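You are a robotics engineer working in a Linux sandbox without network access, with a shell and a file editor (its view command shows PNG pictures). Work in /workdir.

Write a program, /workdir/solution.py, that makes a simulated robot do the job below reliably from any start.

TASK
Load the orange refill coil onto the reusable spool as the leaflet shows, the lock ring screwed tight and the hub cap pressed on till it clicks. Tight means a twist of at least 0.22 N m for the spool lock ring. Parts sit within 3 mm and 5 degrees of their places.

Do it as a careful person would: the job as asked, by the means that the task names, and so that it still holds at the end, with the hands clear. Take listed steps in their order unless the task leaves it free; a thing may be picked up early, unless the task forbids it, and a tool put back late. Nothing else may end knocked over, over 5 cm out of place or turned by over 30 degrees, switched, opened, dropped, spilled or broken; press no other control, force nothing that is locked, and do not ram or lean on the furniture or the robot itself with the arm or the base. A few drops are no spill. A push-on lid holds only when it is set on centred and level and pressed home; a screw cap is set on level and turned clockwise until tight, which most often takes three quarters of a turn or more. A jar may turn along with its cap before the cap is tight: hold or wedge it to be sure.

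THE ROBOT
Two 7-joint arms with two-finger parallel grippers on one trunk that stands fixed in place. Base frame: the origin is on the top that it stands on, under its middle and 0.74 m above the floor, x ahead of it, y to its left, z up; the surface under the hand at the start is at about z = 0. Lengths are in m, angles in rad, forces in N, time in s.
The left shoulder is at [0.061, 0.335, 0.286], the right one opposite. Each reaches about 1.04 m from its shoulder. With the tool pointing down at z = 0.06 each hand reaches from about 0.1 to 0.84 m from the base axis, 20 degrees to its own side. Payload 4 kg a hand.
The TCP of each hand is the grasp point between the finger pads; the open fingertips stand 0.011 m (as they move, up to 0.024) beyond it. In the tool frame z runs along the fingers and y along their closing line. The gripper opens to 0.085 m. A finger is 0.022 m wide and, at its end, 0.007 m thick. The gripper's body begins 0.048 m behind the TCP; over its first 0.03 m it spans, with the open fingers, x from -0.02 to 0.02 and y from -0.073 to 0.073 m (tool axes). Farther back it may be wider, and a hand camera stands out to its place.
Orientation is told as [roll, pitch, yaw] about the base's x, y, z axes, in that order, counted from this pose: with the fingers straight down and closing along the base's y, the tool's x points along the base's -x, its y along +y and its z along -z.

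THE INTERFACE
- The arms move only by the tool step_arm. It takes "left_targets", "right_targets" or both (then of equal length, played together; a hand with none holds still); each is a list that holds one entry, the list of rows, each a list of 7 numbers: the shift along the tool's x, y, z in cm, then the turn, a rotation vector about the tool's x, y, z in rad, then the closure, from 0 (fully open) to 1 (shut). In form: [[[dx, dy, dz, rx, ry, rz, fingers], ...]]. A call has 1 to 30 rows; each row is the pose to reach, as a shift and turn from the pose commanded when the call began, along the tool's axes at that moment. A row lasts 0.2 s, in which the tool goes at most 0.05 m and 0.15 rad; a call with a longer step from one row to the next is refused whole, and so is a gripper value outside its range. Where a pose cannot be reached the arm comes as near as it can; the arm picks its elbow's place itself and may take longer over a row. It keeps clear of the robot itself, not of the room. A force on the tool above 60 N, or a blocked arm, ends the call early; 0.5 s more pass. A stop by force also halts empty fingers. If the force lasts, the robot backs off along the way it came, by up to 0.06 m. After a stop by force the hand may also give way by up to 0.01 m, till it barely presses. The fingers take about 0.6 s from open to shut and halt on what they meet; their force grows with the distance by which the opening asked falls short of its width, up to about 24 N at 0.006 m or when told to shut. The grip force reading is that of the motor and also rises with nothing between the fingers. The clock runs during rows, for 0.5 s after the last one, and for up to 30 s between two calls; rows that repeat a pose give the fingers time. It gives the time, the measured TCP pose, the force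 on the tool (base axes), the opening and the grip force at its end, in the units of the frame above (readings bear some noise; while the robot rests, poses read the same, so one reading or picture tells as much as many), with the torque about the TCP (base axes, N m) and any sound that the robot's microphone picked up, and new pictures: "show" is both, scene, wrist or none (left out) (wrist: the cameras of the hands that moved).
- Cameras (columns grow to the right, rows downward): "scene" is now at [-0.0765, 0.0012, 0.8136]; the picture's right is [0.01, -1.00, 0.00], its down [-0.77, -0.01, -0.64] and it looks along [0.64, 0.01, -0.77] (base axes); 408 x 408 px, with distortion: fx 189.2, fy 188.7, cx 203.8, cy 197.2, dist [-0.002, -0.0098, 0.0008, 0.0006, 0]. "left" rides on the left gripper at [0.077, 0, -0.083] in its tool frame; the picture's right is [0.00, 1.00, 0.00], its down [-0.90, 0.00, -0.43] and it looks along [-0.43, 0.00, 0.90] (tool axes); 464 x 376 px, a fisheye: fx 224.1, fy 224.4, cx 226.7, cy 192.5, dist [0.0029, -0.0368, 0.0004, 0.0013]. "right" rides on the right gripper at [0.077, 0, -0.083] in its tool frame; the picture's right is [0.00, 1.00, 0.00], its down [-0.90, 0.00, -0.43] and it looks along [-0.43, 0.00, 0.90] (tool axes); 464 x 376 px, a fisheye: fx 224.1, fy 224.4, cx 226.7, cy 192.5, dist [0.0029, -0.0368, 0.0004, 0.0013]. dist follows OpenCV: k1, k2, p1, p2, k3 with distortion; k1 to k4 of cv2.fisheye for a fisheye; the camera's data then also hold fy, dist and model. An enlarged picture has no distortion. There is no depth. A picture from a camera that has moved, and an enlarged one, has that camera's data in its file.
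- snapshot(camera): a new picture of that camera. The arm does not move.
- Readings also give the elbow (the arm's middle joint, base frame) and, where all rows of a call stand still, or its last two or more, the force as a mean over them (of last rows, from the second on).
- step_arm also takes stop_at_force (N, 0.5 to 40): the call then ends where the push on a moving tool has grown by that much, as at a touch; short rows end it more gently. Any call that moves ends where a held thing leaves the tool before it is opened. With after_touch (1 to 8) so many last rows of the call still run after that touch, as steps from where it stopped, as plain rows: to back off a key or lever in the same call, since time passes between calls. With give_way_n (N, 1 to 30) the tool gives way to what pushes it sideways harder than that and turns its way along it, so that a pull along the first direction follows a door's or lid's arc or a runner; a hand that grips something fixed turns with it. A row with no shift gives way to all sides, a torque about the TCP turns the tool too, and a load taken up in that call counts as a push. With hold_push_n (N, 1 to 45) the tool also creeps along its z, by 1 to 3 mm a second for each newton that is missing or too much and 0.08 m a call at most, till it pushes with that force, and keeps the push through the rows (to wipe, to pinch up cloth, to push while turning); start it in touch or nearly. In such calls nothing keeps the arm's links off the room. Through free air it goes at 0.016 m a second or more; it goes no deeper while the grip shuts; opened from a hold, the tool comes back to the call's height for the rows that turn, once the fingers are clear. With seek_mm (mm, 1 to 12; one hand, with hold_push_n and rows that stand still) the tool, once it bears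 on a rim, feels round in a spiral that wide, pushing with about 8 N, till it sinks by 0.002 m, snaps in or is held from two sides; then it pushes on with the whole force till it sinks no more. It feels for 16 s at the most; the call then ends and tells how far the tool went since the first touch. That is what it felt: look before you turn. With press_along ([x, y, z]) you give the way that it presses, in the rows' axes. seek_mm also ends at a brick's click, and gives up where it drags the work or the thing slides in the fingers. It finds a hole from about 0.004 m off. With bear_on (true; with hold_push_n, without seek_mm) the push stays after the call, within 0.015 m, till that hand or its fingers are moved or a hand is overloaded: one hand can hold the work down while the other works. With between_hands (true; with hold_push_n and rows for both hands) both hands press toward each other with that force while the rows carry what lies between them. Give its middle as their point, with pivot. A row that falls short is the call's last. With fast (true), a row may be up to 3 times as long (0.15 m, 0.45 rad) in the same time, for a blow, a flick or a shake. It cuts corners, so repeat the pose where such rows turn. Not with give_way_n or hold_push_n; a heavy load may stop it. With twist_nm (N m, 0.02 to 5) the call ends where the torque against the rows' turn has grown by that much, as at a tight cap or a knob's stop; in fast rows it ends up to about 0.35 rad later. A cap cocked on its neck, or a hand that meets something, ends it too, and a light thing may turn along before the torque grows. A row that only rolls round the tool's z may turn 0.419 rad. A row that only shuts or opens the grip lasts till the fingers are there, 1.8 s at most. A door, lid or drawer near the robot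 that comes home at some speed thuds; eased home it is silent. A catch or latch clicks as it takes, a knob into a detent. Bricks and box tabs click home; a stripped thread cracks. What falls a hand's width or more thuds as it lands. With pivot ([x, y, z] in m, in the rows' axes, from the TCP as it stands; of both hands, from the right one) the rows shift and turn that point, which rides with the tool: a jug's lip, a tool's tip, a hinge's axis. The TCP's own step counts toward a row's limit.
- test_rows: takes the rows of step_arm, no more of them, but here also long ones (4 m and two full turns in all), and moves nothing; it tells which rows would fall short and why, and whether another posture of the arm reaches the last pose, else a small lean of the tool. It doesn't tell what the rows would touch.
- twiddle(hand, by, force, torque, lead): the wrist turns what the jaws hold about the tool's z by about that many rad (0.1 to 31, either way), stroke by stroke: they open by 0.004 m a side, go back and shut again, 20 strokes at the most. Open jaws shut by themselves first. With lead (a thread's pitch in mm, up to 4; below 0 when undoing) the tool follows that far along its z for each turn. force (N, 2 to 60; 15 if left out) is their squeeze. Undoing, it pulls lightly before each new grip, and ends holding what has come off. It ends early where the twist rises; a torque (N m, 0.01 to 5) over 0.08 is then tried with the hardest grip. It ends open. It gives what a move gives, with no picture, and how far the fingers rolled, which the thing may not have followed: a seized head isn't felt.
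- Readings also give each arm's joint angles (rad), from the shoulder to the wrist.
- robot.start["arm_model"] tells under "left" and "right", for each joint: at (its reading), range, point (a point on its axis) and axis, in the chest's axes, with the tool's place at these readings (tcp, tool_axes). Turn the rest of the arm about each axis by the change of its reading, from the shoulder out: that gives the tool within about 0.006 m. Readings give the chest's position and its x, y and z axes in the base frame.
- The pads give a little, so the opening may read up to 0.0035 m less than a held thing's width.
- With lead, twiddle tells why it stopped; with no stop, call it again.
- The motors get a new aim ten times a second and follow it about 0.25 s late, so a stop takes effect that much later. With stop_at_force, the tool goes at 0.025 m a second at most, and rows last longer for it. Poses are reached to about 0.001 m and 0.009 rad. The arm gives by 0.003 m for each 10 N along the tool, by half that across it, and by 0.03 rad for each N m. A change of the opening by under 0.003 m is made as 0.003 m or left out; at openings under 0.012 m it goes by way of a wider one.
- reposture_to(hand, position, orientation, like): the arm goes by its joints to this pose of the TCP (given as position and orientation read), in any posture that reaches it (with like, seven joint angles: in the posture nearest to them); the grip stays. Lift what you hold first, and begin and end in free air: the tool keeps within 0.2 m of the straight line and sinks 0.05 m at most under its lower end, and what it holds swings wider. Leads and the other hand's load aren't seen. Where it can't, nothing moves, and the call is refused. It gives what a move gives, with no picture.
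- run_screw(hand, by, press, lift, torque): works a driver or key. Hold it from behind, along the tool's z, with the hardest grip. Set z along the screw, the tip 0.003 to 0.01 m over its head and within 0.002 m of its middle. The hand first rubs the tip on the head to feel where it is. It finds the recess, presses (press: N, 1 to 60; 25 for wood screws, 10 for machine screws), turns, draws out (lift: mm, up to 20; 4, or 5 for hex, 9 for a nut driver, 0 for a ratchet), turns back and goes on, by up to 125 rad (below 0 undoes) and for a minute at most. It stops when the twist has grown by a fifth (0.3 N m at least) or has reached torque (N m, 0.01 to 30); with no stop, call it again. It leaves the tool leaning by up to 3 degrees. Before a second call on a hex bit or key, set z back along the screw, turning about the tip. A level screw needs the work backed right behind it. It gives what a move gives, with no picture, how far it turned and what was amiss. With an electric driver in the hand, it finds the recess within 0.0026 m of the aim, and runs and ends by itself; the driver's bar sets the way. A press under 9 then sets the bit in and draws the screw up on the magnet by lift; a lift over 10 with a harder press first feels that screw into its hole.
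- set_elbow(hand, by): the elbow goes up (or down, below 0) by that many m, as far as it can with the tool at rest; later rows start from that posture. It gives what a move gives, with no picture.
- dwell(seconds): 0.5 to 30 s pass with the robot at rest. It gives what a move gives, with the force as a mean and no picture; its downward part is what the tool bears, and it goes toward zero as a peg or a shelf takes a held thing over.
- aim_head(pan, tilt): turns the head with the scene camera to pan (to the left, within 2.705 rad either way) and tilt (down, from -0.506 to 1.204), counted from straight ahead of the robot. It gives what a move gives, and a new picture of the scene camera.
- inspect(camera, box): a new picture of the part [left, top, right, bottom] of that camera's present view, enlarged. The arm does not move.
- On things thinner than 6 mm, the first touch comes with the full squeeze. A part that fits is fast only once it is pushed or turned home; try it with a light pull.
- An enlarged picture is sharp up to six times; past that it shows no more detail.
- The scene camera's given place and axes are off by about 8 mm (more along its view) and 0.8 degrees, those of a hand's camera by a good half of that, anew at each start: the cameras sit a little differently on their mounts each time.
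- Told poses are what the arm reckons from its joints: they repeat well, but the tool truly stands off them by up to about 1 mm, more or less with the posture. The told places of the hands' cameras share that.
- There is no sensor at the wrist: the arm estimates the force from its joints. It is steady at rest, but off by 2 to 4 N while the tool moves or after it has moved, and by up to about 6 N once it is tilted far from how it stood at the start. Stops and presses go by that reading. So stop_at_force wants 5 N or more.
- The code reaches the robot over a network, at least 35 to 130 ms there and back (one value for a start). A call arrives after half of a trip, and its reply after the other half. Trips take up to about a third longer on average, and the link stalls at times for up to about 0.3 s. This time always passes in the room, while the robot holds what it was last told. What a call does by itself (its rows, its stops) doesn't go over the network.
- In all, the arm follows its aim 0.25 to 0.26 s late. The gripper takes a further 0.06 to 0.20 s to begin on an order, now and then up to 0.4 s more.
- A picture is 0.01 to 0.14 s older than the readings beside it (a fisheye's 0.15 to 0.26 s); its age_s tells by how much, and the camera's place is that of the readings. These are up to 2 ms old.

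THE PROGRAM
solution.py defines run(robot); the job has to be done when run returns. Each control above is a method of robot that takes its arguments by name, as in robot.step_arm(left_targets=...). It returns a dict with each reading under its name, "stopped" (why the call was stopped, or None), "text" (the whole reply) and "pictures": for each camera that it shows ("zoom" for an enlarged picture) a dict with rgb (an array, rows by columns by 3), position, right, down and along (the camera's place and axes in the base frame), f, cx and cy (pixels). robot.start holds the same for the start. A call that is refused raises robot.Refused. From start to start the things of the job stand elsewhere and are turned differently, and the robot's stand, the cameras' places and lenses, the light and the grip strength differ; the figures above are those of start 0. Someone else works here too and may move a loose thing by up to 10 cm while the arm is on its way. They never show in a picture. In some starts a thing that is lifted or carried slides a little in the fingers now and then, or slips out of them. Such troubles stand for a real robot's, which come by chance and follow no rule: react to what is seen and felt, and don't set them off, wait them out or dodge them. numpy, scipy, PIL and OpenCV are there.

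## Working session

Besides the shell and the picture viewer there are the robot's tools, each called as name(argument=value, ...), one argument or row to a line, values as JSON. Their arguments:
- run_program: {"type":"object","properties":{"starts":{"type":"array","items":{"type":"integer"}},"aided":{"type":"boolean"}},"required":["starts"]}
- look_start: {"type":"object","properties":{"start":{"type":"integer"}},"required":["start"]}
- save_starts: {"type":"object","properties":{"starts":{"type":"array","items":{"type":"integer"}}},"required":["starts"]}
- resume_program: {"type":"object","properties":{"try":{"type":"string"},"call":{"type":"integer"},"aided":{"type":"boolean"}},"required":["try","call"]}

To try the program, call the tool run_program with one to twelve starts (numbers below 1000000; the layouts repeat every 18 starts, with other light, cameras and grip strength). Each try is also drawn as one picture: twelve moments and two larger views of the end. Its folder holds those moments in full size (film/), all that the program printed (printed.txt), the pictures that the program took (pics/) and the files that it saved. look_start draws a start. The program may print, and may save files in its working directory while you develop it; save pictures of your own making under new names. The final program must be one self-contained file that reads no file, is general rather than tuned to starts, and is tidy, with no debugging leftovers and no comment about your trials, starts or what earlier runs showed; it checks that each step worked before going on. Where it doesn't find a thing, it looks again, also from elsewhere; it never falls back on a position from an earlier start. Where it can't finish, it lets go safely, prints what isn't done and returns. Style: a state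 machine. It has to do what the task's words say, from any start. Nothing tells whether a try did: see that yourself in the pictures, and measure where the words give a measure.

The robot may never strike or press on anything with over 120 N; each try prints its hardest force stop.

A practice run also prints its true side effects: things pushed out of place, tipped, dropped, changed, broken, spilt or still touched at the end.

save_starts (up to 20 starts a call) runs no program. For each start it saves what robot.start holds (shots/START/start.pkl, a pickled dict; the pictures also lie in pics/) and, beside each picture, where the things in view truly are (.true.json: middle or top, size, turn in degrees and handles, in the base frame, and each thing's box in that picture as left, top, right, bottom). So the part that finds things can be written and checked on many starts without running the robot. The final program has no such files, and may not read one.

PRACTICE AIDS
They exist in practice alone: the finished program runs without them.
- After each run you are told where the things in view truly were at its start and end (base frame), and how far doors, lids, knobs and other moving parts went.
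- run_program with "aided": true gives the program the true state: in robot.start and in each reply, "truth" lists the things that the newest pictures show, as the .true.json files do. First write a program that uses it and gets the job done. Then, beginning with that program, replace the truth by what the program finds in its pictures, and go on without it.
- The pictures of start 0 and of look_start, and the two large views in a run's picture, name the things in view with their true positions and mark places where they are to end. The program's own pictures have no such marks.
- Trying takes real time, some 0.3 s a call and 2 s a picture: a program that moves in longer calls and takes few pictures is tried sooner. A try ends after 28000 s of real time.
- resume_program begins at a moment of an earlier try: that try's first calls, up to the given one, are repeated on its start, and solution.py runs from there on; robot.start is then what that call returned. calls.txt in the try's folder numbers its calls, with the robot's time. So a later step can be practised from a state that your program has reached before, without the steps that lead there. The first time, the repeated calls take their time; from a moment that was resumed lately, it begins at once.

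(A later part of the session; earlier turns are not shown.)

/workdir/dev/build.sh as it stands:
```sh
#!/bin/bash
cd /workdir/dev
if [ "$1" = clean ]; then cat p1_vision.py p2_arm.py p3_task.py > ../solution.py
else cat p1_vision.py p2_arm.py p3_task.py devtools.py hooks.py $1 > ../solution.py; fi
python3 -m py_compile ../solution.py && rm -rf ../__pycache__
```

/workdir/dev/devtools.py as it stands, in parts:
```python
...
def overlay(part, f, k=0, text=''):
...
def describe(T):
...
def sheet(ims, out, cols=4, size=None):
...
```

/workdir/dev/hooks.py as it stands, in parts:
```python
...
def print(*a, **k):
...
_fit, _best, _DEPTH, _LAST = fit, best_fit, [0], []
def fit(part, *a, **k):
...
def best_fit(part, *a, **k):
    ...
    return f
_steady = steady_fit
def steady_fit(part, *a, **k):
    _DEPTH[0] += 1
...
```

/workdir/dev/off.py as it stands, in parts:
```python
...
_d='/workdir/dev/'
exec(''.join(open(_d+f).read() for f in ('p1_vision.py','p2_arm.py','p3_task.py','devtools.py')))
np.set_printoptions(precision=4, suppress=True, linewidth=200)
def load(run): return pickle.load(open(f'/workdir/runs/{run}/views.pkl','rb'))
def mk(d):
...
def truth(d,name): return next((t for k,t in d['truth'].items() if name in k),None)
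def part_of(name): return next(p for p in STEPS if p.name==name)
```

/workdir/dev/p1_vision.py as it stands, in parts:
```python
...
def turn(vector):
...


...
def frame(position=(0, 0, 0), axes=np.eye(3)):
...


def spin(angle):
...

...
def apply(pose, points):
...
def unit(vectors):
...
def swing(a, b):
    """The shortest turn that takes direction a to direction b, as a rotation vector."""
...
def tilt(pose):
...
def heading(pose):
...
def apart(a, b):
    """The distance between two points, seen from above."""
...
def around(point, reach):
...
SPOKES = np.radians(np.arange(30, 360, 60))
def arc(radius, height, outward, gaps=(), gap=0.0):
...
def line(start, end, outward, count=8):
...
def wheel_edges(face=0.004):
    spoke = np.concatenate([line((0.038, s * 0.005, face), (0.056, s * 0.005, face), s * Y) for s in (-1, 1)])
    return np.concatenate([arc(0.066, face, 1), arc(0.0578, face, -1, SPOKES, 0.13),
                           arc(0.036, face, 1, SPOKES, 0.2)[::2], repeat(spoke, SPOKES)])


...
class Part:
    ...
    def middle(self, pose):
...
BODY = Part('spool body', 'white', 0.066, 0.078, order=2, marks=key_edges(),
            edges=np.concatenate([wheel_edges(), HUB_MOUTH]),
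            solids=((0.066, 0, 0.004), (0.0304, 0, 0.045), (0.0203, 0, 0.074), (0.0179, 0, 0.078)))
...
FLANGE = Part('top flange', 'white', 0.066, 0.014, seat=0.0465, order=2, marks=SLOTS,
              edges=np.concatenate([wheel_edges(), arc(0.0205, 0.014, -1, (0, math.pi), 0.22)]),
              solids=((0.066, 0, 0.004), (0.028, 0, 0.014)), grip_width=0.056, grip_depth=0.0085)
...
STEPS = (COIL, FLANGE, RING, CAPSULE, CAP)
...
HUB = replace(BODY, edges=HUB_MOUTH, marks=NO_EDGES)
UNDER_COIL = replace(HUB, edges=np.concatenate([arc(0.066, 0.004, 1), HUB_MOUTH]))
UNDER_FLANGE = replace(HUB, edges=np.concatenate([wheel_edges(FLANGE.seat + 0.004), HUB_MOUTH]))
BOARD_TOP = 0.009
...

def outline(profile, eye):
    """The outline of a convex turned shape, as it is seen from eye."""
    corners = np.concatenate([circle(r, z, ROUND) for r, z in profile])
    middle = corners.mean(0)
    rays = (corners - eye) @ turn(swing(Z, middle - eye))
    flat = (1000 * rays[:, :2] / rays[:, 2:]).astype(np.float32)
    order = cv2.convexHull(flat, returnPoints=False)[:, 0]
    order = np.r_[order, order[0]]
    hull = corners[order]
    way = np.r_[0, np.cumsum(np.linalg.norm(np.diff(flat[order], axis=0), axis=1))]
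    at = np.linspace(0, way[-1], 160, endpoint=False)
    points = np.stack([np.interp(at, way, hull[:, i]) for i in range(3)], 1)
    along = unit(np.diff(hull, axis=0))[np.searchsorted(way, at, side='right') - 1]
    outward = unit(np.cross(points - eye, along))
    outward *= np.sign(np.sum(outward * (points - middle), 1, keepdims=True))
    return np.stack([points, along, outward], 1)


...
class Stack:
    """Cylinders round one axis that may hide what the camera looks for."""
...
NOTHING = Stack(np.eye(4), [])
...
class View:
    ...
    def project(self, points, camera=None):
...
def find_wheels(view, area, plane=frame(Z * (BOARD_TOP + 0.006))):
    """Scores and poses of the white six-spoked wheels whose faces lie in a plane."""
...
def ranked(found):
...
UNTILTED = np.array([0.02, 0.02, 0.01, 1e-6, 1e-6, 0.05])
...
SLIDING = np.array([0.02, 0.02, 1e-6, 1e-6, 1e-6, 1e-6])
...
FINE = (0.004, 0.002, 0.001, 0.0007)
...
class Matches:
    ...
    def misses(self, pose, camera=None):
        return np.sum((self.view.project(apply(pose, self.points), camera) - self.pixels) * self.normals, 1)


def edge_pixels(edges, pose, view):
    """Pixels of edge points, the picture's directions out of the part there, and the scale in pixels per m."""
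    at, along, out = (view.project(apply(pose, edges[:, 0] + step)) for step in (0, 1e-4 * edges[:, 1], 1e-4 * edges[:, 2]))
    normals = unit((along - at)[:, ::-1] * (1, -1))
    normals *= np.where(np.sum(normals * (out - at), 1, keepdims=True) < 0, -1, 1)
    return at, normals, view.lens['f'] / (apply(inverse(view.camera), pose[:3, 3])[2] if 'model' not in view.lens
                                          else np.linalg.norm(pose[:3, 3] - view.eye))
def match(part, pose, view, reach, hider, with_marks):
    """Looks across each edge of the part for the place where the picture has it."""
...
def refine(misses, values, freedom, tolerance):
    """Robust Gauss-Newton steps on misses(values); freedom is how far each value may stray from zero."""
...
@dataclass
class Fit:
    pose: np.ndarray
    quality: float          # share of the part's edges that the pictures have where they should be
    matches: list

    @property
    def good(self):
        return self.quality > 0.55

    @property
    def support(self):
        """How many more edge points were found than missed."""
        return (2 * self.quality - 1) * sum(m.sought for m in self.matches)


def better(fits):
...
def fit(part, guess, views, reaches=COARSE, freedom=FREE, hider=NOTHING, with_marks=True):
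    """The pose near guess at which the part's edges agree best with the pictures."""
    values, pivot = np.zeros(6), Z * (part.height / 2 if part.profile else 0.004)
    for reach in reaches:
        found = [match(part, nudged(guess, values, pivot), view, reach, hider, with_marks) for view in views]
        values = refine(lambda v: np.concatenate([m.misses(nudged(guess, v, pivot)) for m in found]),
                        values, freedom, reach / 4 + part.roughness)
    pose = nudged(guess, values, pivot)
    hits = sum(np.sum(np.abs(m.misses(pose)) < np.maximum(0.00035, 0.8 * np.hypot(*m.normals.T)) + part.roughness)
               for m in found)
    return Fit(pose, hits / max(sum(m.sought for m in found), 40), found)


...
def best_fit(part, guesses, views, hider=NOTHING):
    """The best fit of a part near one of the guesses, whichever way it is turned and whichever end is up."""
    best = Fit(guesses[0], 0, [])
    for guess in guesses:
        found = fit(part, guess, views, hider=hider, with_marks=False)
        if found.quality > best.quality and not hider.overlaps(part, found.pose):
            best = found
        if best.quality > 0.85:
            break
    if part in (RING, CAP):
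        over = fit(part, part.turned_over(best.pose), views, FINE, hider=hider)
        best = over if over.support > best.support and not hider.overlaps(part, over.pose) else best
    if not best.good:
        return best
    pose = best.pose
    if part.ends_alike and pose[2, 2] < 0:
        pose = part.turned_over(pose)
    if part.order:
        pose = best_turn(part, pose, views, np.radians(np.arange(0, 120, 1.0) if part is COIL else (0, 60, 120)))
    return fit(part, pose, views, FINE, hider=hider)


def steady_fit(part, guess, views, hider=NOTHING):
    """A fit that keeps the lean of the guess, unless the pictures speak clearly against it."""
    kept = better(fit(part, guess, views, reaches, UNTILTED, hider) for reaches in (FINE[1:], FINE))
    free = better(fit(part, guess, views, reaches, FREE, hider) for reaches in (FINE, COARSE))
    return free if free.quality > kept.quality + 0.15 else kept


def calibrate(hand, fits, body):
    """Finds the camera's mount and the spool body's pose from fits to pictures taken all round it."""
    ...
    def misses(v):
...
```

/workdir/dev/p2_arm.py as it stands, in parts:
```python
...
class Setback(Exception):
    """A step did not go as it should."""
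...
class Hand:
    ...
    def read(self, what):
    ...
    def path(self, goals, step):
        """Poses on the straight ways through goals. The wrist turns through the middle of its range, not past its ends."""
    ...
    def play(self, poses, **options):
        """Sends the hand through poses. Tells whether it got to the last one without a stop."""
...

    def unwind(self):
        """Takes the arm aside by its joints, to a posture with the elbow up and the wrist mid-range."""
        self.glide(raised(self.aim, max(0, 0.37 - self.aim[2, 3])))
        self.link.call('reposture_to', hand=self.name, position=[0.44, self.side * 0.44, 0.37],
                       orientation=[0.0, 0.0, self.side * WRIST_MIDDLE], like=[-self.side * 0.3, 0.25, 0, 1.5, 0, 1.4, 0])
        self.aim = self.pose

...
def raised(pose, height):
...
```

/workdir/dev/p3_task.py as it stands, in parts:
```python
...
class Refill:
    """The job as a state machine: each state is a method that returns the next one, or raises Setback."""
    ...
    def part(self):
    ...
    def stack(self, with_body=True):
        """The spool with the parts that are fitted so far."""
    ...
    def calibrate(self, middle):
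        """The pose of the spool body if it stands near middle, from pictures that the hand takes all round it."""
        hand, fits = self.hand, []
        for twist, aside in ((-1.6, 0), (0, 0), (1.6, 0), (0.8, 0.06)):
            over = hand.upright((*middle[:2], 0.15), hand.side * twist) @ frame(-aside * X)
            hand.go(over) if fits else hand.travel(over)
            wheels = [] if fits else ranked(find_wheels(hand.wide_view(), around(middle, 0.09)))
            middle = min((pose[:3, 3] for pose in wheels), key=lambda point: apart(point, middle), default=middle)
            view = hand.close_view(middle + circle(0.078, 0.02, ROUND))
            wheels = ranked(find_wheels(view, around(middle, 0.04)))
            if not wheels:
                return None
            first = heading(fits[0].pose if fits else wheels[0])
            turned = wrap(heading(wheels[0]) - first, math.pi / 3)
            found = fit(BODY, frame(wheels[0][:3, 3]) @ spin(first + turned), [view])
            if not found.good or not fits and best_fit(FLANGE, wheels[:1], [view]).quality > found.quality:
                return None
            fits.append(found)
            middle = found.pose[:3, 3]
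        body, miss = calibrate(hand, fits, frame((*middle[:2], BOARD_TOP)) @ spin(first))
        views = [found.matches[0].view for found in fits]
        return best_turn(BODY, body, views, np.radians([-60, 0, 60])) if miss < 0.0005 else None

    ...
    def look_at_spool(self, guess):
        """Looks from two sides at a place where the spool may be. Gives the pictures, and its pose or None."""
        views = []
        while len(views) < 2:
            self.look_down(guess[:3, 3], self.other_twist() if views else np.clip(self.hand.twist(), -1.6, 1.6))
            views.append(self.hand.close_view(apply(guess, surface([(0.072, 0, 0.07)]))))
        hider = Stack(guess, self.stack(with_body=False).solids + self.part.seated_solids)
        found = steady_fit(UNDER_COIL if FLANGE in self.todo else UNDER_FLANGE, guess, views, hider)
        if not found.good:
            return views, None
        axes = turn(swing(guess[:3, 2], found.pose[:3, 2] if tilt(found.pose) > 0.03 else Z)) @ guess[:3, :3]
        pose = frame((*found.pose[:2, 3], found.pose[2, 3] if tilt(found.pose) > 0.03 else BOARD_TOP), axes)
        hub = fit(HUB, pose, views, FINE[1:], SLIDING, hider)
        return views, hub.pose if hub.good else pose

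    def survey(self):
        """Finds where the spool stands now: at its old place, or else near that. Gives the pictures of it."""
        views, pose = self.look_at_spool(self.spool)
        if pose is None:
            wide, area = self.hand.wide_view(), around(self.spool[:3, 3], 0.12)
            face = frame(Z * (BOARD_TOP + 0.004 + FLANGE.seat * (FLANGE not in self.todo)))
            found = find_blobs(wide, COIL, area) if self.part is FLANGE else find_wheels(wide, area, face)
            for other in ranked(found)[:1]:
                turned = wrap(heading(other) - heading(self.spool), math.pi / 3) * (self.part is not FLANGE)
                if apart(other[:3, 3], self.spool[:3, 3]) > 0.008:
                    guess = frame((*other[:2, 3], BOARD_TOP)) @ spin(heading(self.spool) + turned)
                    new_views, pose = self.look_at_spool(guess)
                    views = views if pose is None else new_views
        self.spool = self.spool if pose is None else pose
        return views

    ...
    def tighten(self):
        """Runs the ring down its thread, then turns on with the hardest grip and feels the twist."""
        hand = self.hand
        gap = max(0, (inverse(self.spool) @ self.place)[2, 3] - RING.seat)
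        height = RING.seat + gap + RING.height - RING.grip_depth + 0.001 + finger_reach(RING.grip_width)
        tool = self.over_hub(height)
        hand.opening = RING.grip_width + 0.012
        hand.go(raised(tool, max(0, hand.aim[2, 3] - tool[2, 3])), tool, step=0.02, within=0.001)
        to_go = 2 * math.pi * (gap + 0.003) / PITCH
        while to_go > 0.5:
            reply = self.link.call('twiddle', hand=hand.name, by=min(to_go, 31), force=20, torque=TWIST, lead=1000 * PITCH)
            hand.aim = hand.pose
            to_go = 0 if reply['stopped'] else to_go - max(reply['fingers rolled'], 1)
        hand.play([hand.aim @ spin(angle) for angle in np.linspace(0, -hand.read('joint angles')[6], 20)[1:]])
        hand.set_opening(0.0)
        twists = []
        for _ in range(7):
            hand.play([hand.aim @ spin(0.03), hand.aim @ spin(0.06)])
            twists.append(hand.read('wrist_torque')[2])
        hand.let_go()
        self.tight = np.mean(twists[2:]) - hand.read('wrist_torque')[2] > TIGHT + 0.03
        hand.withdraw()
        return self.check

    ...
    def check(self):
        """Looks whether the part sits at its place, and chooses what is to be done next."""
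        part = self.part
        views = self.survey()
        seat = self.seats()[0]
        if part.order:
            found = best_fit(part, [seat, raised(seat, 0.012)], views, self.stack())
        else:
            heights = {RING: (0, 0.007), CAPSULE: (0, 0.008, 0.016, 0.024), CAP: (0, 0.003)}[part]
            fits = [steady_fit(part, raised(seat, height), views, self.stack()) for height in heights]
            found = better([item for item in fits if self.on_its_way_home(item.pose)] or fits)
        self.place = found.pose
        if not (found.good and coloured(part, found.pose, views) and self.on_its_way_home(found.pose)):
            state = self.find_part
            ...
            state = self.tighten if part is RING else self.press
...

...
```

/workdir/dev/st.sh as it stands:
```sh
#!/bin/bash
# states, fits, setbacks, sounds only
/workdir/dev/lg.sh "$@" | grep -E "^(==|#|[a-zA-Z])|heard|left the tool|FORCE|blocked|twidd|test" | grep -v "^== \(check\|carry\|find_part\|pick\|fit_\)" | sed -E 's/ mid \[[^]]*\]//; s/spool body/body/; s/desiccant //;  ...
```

View /tmp/a.png

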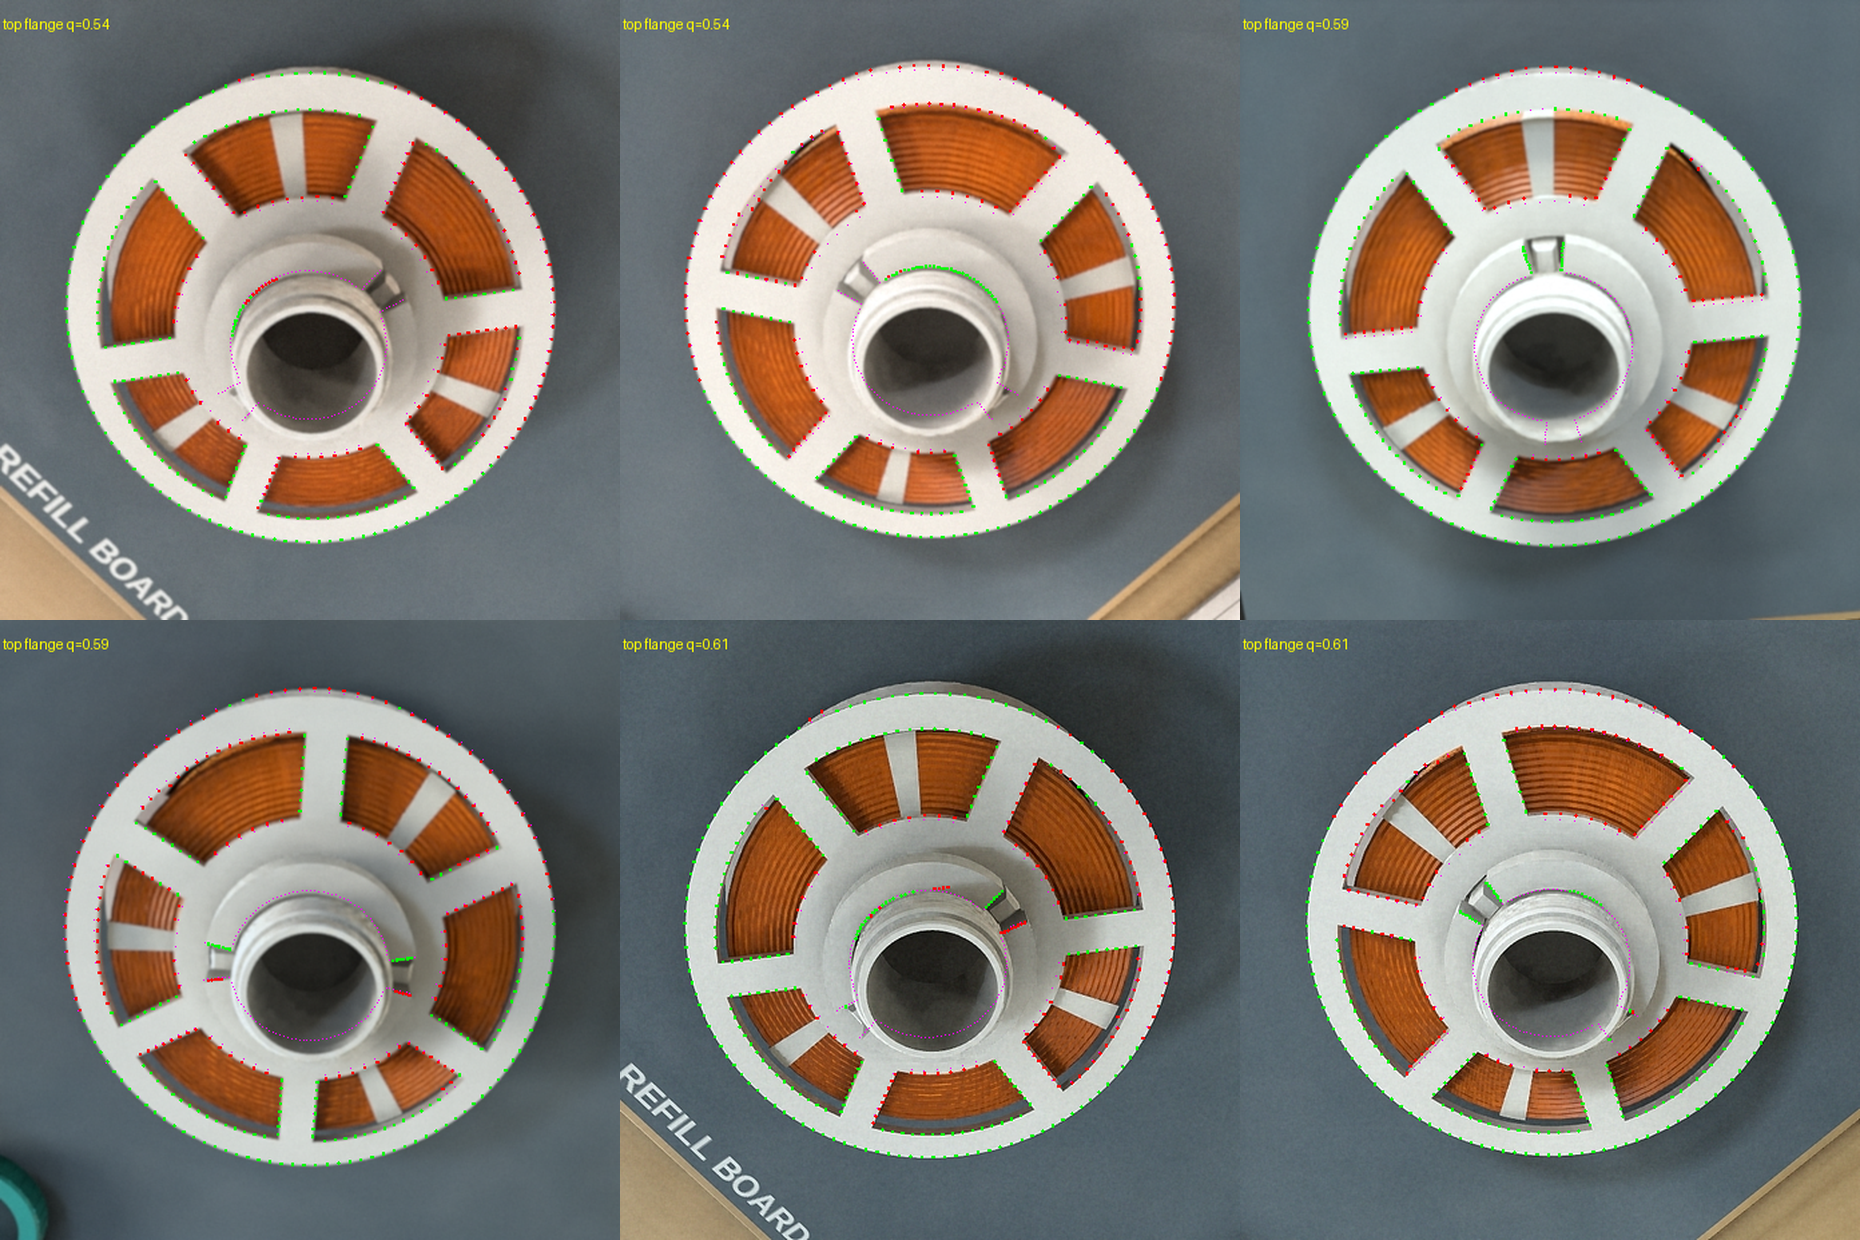

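```bash
cd /workdir/dev && cat > t14.py <<'E'
from off import *
rows=[]
for r in sorted(glob.glob('/workdir/runs/01[23]_start*')):
    run=os.path.basename(r); D=load(run)
    for P,ds in ((FLANGE,[d for d in D if d['state']=='pick' and d['part']=='top flange'][:1]),(BODY,[d for d in D if d['state']=='find_spool' and d['hand'] and 'model' not in d['pic']][-2:-1])):
      for d in ds:
        t=truth(d,'top flange' if P is FLANGE else 'body'); v=mk(d)
        ws=ranked(find_wheels(v,around(t['centre'],0.03)))
        if not ws: continue
        f=fit(P,ws[0],[v],with_marks=False)
        if not f.good: continue
        m=match(P,f.pose,v,0.002,NOTHING,False); rr=np.hypot(*m.points[:,:2].T); mis=m.misses(f.pose)*1000
        ks=[np.abs(rr-x)<2e-4 for x in (0.066,0.0578,0.036,0.0205 if P is FLANGE else 0.0158)]; ks.append(~np.any(ks,0))
        rows.append((P.name,[np.median(mis[k]) if k.any() else np.nan for k in ks]))
for n in ('top flange','spool body'):
    A=np.array([x for k,x in rows if k==n]); print(n,len(A),np.nanmedian(A,0).round(2),np.nanstd(A,0).round(2))
E
python3 t14.py
```

```text
top flange 15 [-0.03 -0.02 -1.08 -0.16 -0.12] [0.02 0.04 0.05 0.03 0.05]
spool body 16 [ 0.01 -0.05 -1.17  0.07 -0.15] [0.03 0.05 0.06 0.04 0.06]
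```

```bash
cd /workdir/dev && python3 - <<'E'
def sub(s,a,b):
    assert s.count(a)==1,(s.count(a),a)
    return s.replace(a,b)
s=open('p1_vision.py').read()
s=sub(s,"line((0.038, s * 0.005, face), (0.056, s * 0.005, face), s * Y)","line((0.039, s * 0.0051, face), (0.056, s * 0.0051, face), s * Y)")
s=sub(s,"arc(0.036, face, 1, SPOKES, 0.2)","arc(0.0371, face, 1, SPOKES, 0.2)")
s=sub(s,"""        return np.sum((self.view.project(apply(pose, self.points), camera) - self.pixels) * self.normals, 1)
""","""        return np.sum((self.view.project(apply(pose, self.points), camera) - self.pixels) * self.normals, 1)

    def hits(self, pose, roughness):
        \"\"\"How many points lie on their edges, allowing for a camera that stands a little off its told place.\"\"\"
        misses, across = self.misses(pose), unit(self.normals)
        shift = refine(lambda shift: misses + across @ shift, np.zeros(2), np.full(2, 0.0007), 0.0004)
        tolerance = np.maximum(0.00035, 0.8 * np.hypot(*self.normals.T)) + roughness
        return np.sum(np.abs(misses + across @ shift) < tolerance)
""")
s=sub(s,"""    hits = sum(np.sum(np.abs(m.misses(pose)) < np.maximum(0.00035, 0.8 * np.hypot(*m.normals.T)) + part.roughness)
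               for m in found)
    return Fit(pose, hits / max(""","""    return Fit(pose, sum(m.hits(pose, part.roughness) for m in found) / max(""")
s=sub(s,'''def steady_fit(part, guess, views, hider=NOTHING):
    """A fit that keeps the lean of the guess, unless the pictures speak clearly against it."""
    kept = better(fit(part, guess, views, reaches, UNTILTED, hider) for reaches in (FINE[1:], FINE))
''','''def untilted_fit(part, guess, views, hider=NOTHING):
    return better(fit(part, guess, views, reaches, UNTILTED, hider) for reaches in (FINE[1:], FINE))


def steady_fit(part, guess, views, hider=NOTHING):
    """A fit that keeps the lean of the guess, unless the pictures speak clearly against it."""
    kept = untilted_fit(part, guess, views, hider)
''')
open('p1_vision.py','w').write(s)
s=open('p3_task.py').read()
s=sub(s,"fits = [steady_fit(part, raised(seat, height), views, self.stack()) for height in heights]","fits = [untilted_fit(part, raised(seat, height), views, self.stack()) for height in heights]")
s=sub(s,"""        hand.play([hand.aim @ spin(angle) for angle in np.linspace(0, -hand.read('joint angles')[6], 20)[1:]])
""","""        hand.centre_wrist()
""")
s=sub(s,"""            if not found.good or not fits and best_fit(FLANGE, wheels[:1], [view]).quality > found.quality:
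""","""            if not (found.good and fit(HUB, found.pose, [view], FINE[1:], SLIDING).good):
""")
open('p3_task.py','w').write(s)
s=open('p2_arm.py').read()
s=sub(s,"""    def unwind(self):""","""    def centre_wrist(self):
        \"\"\"Rolls the hand about its fingers till the last joint is mid-range.\"\"\"
        rolls = np.linspace(0, -self.side * self.read('joint angles')[6], 20)[1:]
        if not self.play([self.aim @ spin(roll) for roll in rolls]):
            raise Setback(f'the {self.name} wrist does not turn')

    def unwind(self):""")
open('p2_arm.py','w').write(s)
s=open('hooks.py').read()
s=sub(s,"""_steady = steady_fit
""","""_untilted = untilted_fit
def untilted_fit(part, *a, **k):
    _DEPTH[0] += 1
    try: f = _untilted(part, *a, **k)
    finally: _DEPTH[0] -= 1
    if not _DEPTH[0]: _LAST.append(('check', part, f))
    return f
_steady = steady_fit
""")
open('hooks.py','w').write(s)
E
cat > t15.py <<'E'
# replay of check and measure_grip decisions on recorded pictures
from off import *
from multiprocessing import Pool
runs=[os.path.basename(r) for r in sorted(glob.glob('/workdir/runs/01[2356]_start*'))]
def one(run):
    D=load(run); out=[]; seen={}
    zs=[d for d in D if d['state']=='check' and 'model' not in d['pic']]
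    for a,b in zip(zs[::2],zs[1::2]):
        P=part_of(a['part']); t=truth(b,P.name); tb=truth(b,'body'); vs=[mk(a),mk(b)]
        seen[P]=seen.get(P,0)+1
        if seen[P]>4 or t is None: continue
        J=Refill.__new__(Refill); J.todo=list(STEPS[STEPS.index(P):]); J.spool=a['spool']
        it=iter(vs); J.hand=types.SimpleNamespace(close_view=lambda p: next(it),twist=lambda:0); J.look_down=lambda *a:0
        _,pose=J.look_at_spool(J.spool)
        if pose is not None: J.spool=pose
        J.survey=lambda: vs; J.tight=True; J.link=types.SimpleNamespace(heard='snap'); J.setbacks=0
        qs=[]
        global coloured
        old=coloured
        import off
        n=len(J.todo); nxt=J.check()
        f=untilted_fit(P,J.place,vs,J.stack() if len(J.todo)==n else Stack(J.spool,[s for p in STEPS[:STEPS.index(P)] for s in p.seated_solids]+list(BODY.solids)))
        seated=apart(t['centre'],tb['centre'])<0.003 and abs(t['centre'][2]-(0.009+P.seat+P.height/2))<0.0025
        out.append((P.name,seated,len(J.todo)<n,nxt.__name__,f.quality,run,t['centre'],t['tilt'],pose is not None))
    grips=[]
    for d in [d for d in D if d['state']=='carry'][:9]:
        P=part_of(d['part']); t=truth(d,P.name)
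        if t['tilt']>90: continue
        f=steady_fit(P,d['base']@d['grip'],[mk(d)]); grips.append((P.name,f.quality,np.linalg.norm(P.middle(f.pose)-t['centre'])*1000,run))
    return out,grips
with Pool(2) as p: R=p.map(one,runs)
L=sum((r[0] for r in R),[]); G=sum((r[1] for r in R),[])
for P in STEPS:
    print(P.name,'\n seated',np.sort([l[4] for l in L if l[0]==P.name and l[1]]).round(2),'\n not',np.sort([l[4] for l in L if l[0]==P.name and not l[1]]).round(2))
    print(' grip q',np.sort([g[1] for g in G if g[0]==P.name]).round(2),'\n err',np.sort([g[2] for g in G if g[0]==P.name]).round(1)[-8:])
for l in L:
    if l[1]!=l[2] or l[3] in('press','tighten') or not l[8]: print(l)
E
OMP_NUM_THREADS=1 python3 t15.py
```

```text
refill coil 
 seated [0.85 0.86 0.86 0.88 0.88 0.88 0.89 0.89 0.89 0.9  0.9  0.9  0.9  0.91 0.91 0.91 0.91 0.91 0.91 0.92 0.92 0.92 0.93 0.93 0.93 0.94 0.94 0.94] 
 not [0.15 0.18 0.18 0.18 0.18 0.19 0.21 0.21 0.21 0.22 0.22 0.24 0.25 0.28 0.35 0.95]
 grip q [0.8  0.85 0.85 0.86 0.86 0.86 0.87 0.87 0.87 0.87 0.87 0.87 0.88 0.88 0.9  0.91 0.91 0.92 0.93 0.93 0.93 0.94 0.94 0.95 0.95 0.95 0.96] 
 err [1.3 1.4 1.5 1.6 1.6 1.6 1.9 1.9]
top flange 
 seated [0.7  0.76 0.82 0.83 0.87 0.87 0.88 0.9  0.9  0.9  0.9  0.91 0.91 0.92 0.92 0.92 0.92 0.92 0.92 0.93 0.94 0.94] 
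 not [0.05 0.07 0.07 0.08 0.08 0.09 0.09 0.09 0.09 0.09 0.09 0.11 0.11 0.11 0.12 0.12 0.12 0.12 0.13 0.13 0.13 0.13 0.14 0.16 0.18 0.19 0.2  0.2  0.21 0.21 0.22 0.24]
 grip q [0.61 0.62 0.65 0.67 0.67 0.67 0.7  0.73 0.75 0.76 0.76 0.77 0.79 0.81 0.82 0.83 0.83 0.84 0.84 0.84 0.85] 
 err [0.8 0.9 0.9 1.  1.1 1.2 1.3 1.4]
lock ring 
 seated [0.87 0.88 0.88 0.88 0.88 0.89 0.89 0.89 0.9  0.91 0.91 0.91 0.92 0.92 0.93 0.95 0.95 0.96 0.96 0.96 0.96 0.98] 
 not [0.24 0.26 0.26 0.26 0.27 0.27 0.27 0.27 0.28 0.28 0.29 0.29 0.29 0.29 0.3  0.31 0.31 0.32]
 grip q [0.85 0.89 0.91 0.93 0.95 0.96 0.96 0.97 0.97 0.97 0.97 0.97 0.98 0.98 0.98 0.98 0.98 0.99 0.99 0.99 0.99 0.99] 
 err [0.9 1.1 1.2 1.2 1.3 1.4 1.5 1.7]
desiccant capsule 
 seated [0.72 0.72 0.73 0.73 0.74 0.74 0.74 0.74 0.75 0.75 0.76 0.76 0.77 0.77 0.78 0.8  0.81 0.81 0.83 0.83 0.83 0.84 0.85 0.86 0.89 0.92] 
 not [0.45 0.45 0.47 0.48 0.49]
 grip q [0.81 0.83 0.84 0.85 0.85 0.87 0.88 0.88 0.89 0.9  0.91 0.91 0.91 0.91 0.91 0.92 0.95 0.95 0.97] 
 err [0.8 0.8 0.9 0.9 1.  1.  1.2 1.5]
hub cap 
 seated [0.85 0.9  0.91 0.91 0.92 0.92 0.92 0.92 0.92 0.92 0.92 0.92 0.92 0.92 0.92 0.92 0.92 0.92 0.93 0.93 0.93 0.93 0.93 0.93 0.94 0.94] 
 not [0.26 0.3  0.31 0.31 0.43 0.44 0.46]
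 grip q [0.93 0.93 0.94 0.94 0.94 0.94 0.94 0.94 0.94 0.95 0.95 0.96 0.97 0.97 0.97 0.97 0.98 0.99] 
 err [0.9 0.9 1.1 1.1 1.1 1.2 1.2 1.3]
('desiccant capsule', True, True, 'find_part', np.float64(0.7986577181208053), '012_start6', [0.51, 0.032, 0.068], 0, False)
('top flange', np.False_, False, 'find_part', np.float64(0.10810810810810811), '015_start108', [0.545, 0.089, 0.056], 40, False)
('refill coil', np.False_, False, 'find_part', np.float64(0.1798780487804878), '015_start116', [0.5, -0.086, 0.082], 40, False)
```

```bash
cd /workdir/dev && cat > t13.py <<'E'
from off import *
res=[]
for r in sorted(glob.glob('/workdir/runs/01[235]_start*')):
    run=os.path.basename(r); D=load(run)
    for d in [d for d in D if d['state']=='carry' and d['part']=='top flange']:
        f=steady_fit(FLANGE,d['base']@d['grip'],[mk(d)]); res.append((f.quality,run,f))
res.sort(key=lambda x:x[0])
ims=[overlay(FLANGE,f,0,run).resize((620,620),Image.LANCZOS) for _,run,f in res[:3]+res[-1:]]
D=load('012_start6'); zs=[d for d in D if d['state']=='check' and d['part']=='desiccant capsule']
a,b=zs[:2]; vs=[mk(a),mk(b)]; h=Stack(a['spool'],[s for p in STEPS[:4] for s in p.seated_solids])
f=steady_fit(UNDER_FLANGE,a['spool'],vs,h); print(describe(a['spool']),describe(f.pose),f.quality,truth(b,'body'),truth(b,'top flange'))
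ims+=[overlay(UNDER_FLANGE,f,k).resize((620,620),Image.LANCZOS) for k in (0,1)]
sheet(ims,'/tmp/a.png',3)
E
python3 t13.py
```

```text
[0.5103 0.0322 0.0090] tilt 0.00 (-0.00 -0.00) yaw 2.51 [0.5108 0.0315 0.0094] tilt 0.00 (-0.00 0.00) yaw -0.30 0.7427440633245382 {'name': 'reusable spool body', 'centre': [0.511, 0.031, 0.048], 'size': [0.132, 0.132, 0.078], 'yaw': 90.0, 'tilt': 0, 'foot_top_z': [0.009, 0.087]} {'name': 'spool top flange', 'centre': [0.511, 0.031, 0.063], 'size': [0.132, 0.132, 0.014], 'yaw': -91.0, 'tilt': 0, 'foot_top_z': [0.056, 0.07]}
```

View /tmp/a.png

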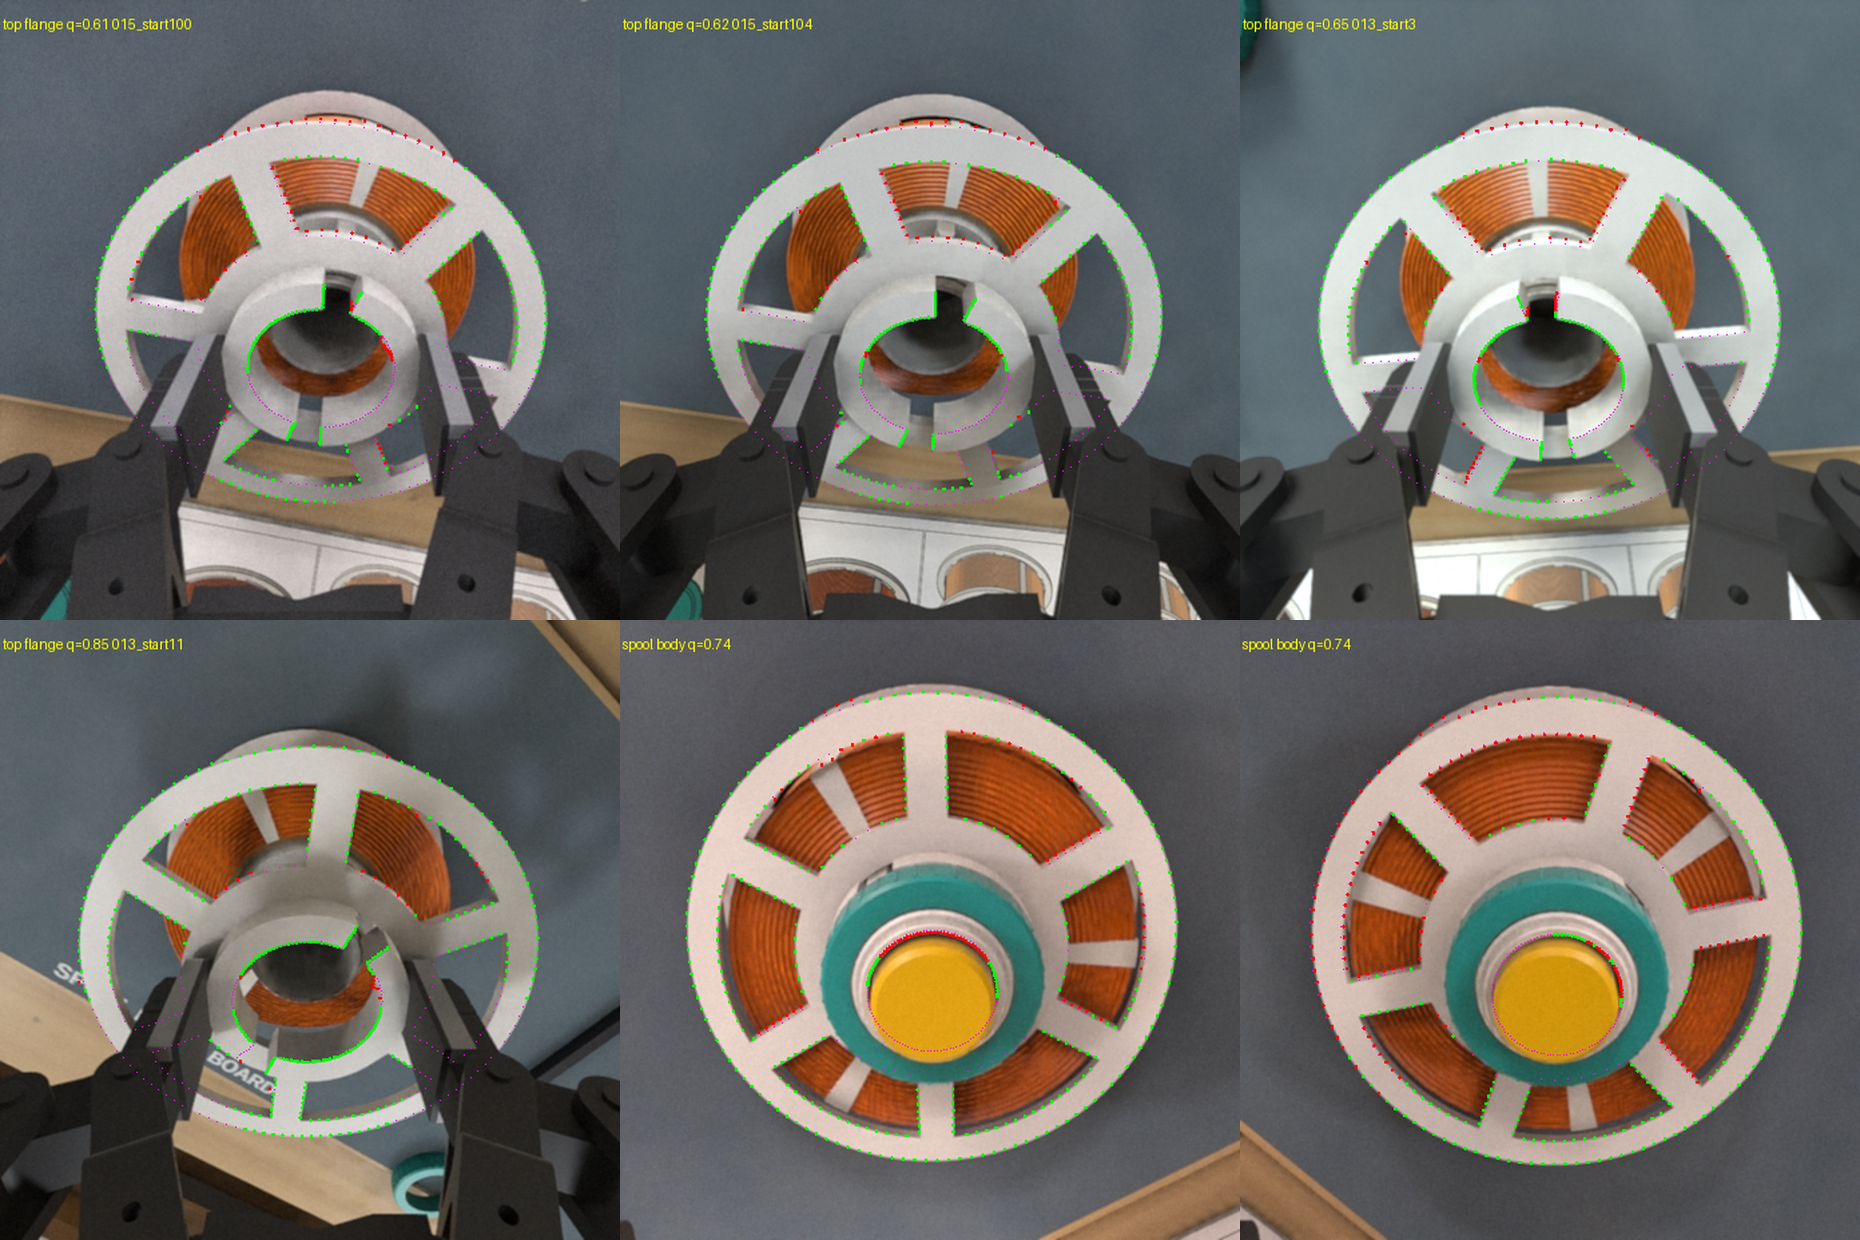

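```bash
cd /workdir/dev && python3 - <<'E'
def sub(s,a,b):
    assert s.count(a)==1,(s.count(a),a)
    return s.replace(a,b)
s=open('p1_vision.py').read()
s=sub(s,"""class Fit:
    pose: np.ndarray
""","""class Fit:
    part: Part
    pose: np.ndarray
""")
s=sub(s,"""        return self.quality > 0.55
""","""        return self.quality > (0.45 if self.part.colour == 'white' else 0.55)      # white on white shows no edge
""")
s=sub(s,"    return Fit(pose, sum(m.hits(pose, part.roughness) for m in found) / max(sum(m.sought for m in found), 40), found)","    hits, sought = sum(m.hits(pose, part.roughness) for m in found), sum(m.sought for m in found)\n    return Fit(part, pose, hits / max(sought, 40), found)")
s=sub(s,"best = Fit(guesses[0], 0, [])","best = Fit(part, guesses[0], 0, [])")
open('p1_vision.py','w').write(s)
s=open('p3_task.py').read()
s=sub(s,"""        axes = turn(swing(guess[:3, 2], found.pose[:3, 2] if tilt(found.pose) > 0.03 else Z)) @ guess[:3, :3]
        pose = frame((*found.pose[:2, 3], found.pose[2, 3] if tilt(found.pose) > 0.03 else BOARD_TOP), axes)
""","""        pose = found.pose @ spin(heading(guess) - heading(found.pose)) if found.part is UNDER_COIL else found.pose
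        if tilt(pose) < 0.03:
            pose = standing(pose[:3, 3], heading(pose))
""")
s=sub(s,"guess = frame((*other[:2, 3], BOARD_TOP)) @ spin(heading(self.spool) + turned)\n                    new_views, pose = self.look_at_spool(guess)","new_views, pose = self.look_at_spool(standing(other[:3, 3], heading(self.spool) + turned))")
s=sub(s,"calibrate(hand, fits, frame((*middle[:2], BOARD_TOP)) @ spin(first))","calibrate(hand, fits, standing(middle, first))")
open('p3_task.py','w').write(s)
s=open('p1_vision.py').read()
s=sub(s,"""def outline(profile, eye):""","""def standing(point, angle):
    \"\"\"The pose of a part that stands on the board under a point.\"\"\"
    return frame((*point[:2], BOARD_TOP)) @ spin(angle)


def outline(profile, eye):""")
open('p1_vision.py','w').write(s)
E
OMP_NUM_THREADS=1 python3 t15.py | tail -3; python3 resume.py 015_start16 355
```

```text
 err [0.9 0.9 1.1 1.1 1.1 1.2 1.2 1.3]
('desiccant capsule', True, True, 'find_part', np.float64(0.7986577181208053), '012_start6', [0.51, 0.032, 0.068], 0, False)
('refill coil', np.False_, False, 'find_part', np.float64(0.1798780487804878), '015_start116', [0.5, -0.086, 0.082], 40, False)
resume 015_start16 355 find_part
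```

resume_program(
  try="015_start16",
  call=355,
  aided=true,
)

```text
start 16: the program ran to its end; ended at 639 s after 52 calls; force stops 0; side effects: none; picture: runs/017_start16/film.png
truly, at the start (base frame, m): filament refill coil middle [0.574, -0.142, 0.03], turned -168.0 degrees; spool top flange middle [0.644, 0.242, 0.017], turned 160.0 degrees; desiccant capsule middle [0.571, -0.258, 0.035], turned -67.0 degrees; spool lock ring middle [0.553, 0.38, 0.015], turned -91.0 degrees; spool hub cap middle [0.511, -0.34, 0.018], turned -173.0 degrees; reusable spool body middle [0.51, 0.03, 0.048], turned 90.0 degrees; spool refill leaflet middle [0.245, 0.03, 0.133], turned 90.0 degrees; spool refill board middle [0.51, 0.03, 0.009], turned 90.0 degrees
truly, at the end (base frame, m): filament refill coil middle [0.51, 0.03, 0.034], turned -152.0 degrees; spool top flange middle [0.51, 0.03, 0.063], turned 89.0 degrees; desiccant capsule middle [0.51, 0.03, 0.068], turned 136.0 degrees; spool lock ring middle [0.51, 0.03, 0.076], turned -155.0 degrees; spool hub cap middle [0.51, 0.03, 0.092], turned 158.0 degrees
[401] heard : snap
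[407] the spool is loaded
[407] SUMMARY [] time 639.3
```

```bash
cd /workdir/dev && ./st.sh 017_start16 | cut -c1-160; cat > t13.py <<'E'
from off import *
D=load('012_start6'); zs=[d for d in D if d['state']=='check' and d['part']=='desiccant capsule']
print(len(zs))
ims=[]
for a,b in zip(zs[::2],zs[1::2]):
  vs=[mk(a),mk(b)]; h=Stack(a['spool'],[s for p in STEPS[:4] for s in p.seated_solids])
  f=steady_fit(UNDER_FLANGE,a['spool'],vs,h); print(describe(a['spool']),describe(f.pose),f.quality)
zs=[d for d in D if d['state']=='check']; print([(d['call'],d['part'],'model' in d['pic']) for d in zs])
E
python3 t13.py; python3 resume.py 015_start116 102
```

```text
== measure_part (hub cap) after call 361
# best 0.1s hub cap [0.5100 -0.1080 0.0271] tilt 179.14 (-0.86 -0.01) yaw 2.88 q 0.98 [0] TRUE [0.51, -0.109, 0.018] yaw 175.0 tilt 180
# take it right cost 3.01 of best 3.01 twist, lean (0.41670927337204766, array([-0.0002,  0.0151,  0.    ]))
# take hub cap [0.5097 -0.1077 0.0268] tilt 178.71 (-0.70 -1.09) yaw 2.73 q 0.99 [1] TRUE [0.51, -0.109, 0.018] yaw 175.0 tilt 180
== turn_over (hub cap) after call 373
# measure_grip hub cap [0.5505 0.0085 0.2002] tilt 90.06 (0.18 57.30) yaw -0.14 q 0.87 [2] TRUE [0.551, 0.016, 0.2] yaw 178.0 tilt 89
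# take hub cap [0.5502 0.0082 0.1995] tilt 89.49 (1.50 57.27) yaw -1.83 q 0.82 [3] TRUE [0.551, 0.017, 0.2] yaw 179.0 tilt 89
# measure_grip hub cap [0.5091 0.0316 0.1049] tilt 0.15 (0.05 0.14) yaw -31.47 q 0.97 [4] TRUE [0.509, 0.031, 0.114] yaw 159.0 tilt 2
== press (hub cap) after call 393
  401 l t=630.9 [0.5097, 0.0303, 0.1246] [0.005, 0.002, -3.109] F [-7.0, 4.2, 26.2] T [0.14, 0.03, 0.01] w 0.0  ['heard: snap']
heard : snap
# look_at_spool body [0.5103 0.0310 0.0053] tilt 0.00 (0.00 -0.00) yaw -1.44 q 0.85 [5] TRUE [0.51, 0.03, 0.048] yaw 89.0 tilt 0
# check hub cap [0.5099 0.0307 0.0823] tilt 0.00 (-0.00 -0.00) yaw -1.45 q 0.91 [6] TRUE [0.51, 0.03, 0.092] yaw 158.0 tilt 0
== finish ([]) after call 406
the spool is loaded
SUMMARY [] time 639.3
8
[0.5103 0.0322 0.0090] tilt 0.00 (-0.00 -0.00) yaw 2.51 [0.5108 0.0315 0.0094] tilt 0.00 (-0.00 0.00) yaw -0.30 0.7427440633245382
[0.5105 0.0312 0.0090] tilt 0.00 (-0.00 -0.00) yaw 2.51 [0.5112 0.0312 0.0097] tilt 0.00 (-0.00 0.00) yaw 0.94 0.9192546583850931
[0.5108 0.0313 0.0065] tilt 0.71 (-0.68 -0.21) yaw 2.51 [0.5112 0.0313 0.0076] tilt 0.71 (-0.68 -0.21) yaw -0.39 0.44787644787644787
[0.5096 0.0319 0.0055] tilt 1.26 (-0.90 -0.88) yaw 2.59 [0.5104 0.0314 0.0090] tilt 0.36 (-0.34 0.12) yaw -0.22 0.8320512820512821
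[(49, 'refill coil', False), (51, 'refill coil', False), (77, 'top flange', False), (79, 'top flange', False), (117, 'lock ring', False), (119, 'lock ring', False), (146, 'desiccant capsule', False), (148, 'desiccant capsule', False), (165, 'desiccant capsule', False), (167, 'desiccant capsule', False), (184, 'desiccant capsule', False), (186, 'desiccant capsule', False), (243, 'desiccant capsule', False), (245, 'desiccant capsule', False)]
resume 015_start116 102 find_part
```

resume_program(
  try="015_start116",
  call=102,
  aided=true,
)

```text
start 116: the program ran to its end; ended at 425 s after 152 calls; force stops 0; side effects: none; picture: runs/018_start116/film.png
truly, at the start (base frame, m): filament refill coil middle [0.59, -0.274, 0.03], turned -45.0 degrees; spool top flange middle [0.557, 0.14, 0.024], turned -76.0 degrees; desiccant capsule middle [0.567, -0.444, 0.035], turned -135.0 degrees; spool lock ring middle [0.582, 0.291, 0.015], turned -28.0 degrees; spool hub cap middle [0.485, -0.414, 0.018], turned -53.0 degrees; spool refill leaflet middle [0.245, -0.07, 0.133], turned 90.0 degrees; reusable spool body middle [0.51, -0.07, 0.048], turned 90.0 degrees; spool refill board middle [0.51, -0.07, 0.009], turned 90.0 degrees
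truly, at the end (base frame, m): filament refill coil middle [0.51, -0.072, 0.034], turned -150.0 degrees; spool top flange middle [0.511, -0.072, 0.063], turned -91.0 degrees; spool lock ring middle [0.51, -0.072, 0.076], turned -36.0 degrees; spool hub cap middle [0.51, -0.072, 0.092], turned -54.0 degrees
[248] heard : snap
[254] the spool is loaded
[254] SUMMARY [] time 425.0
```

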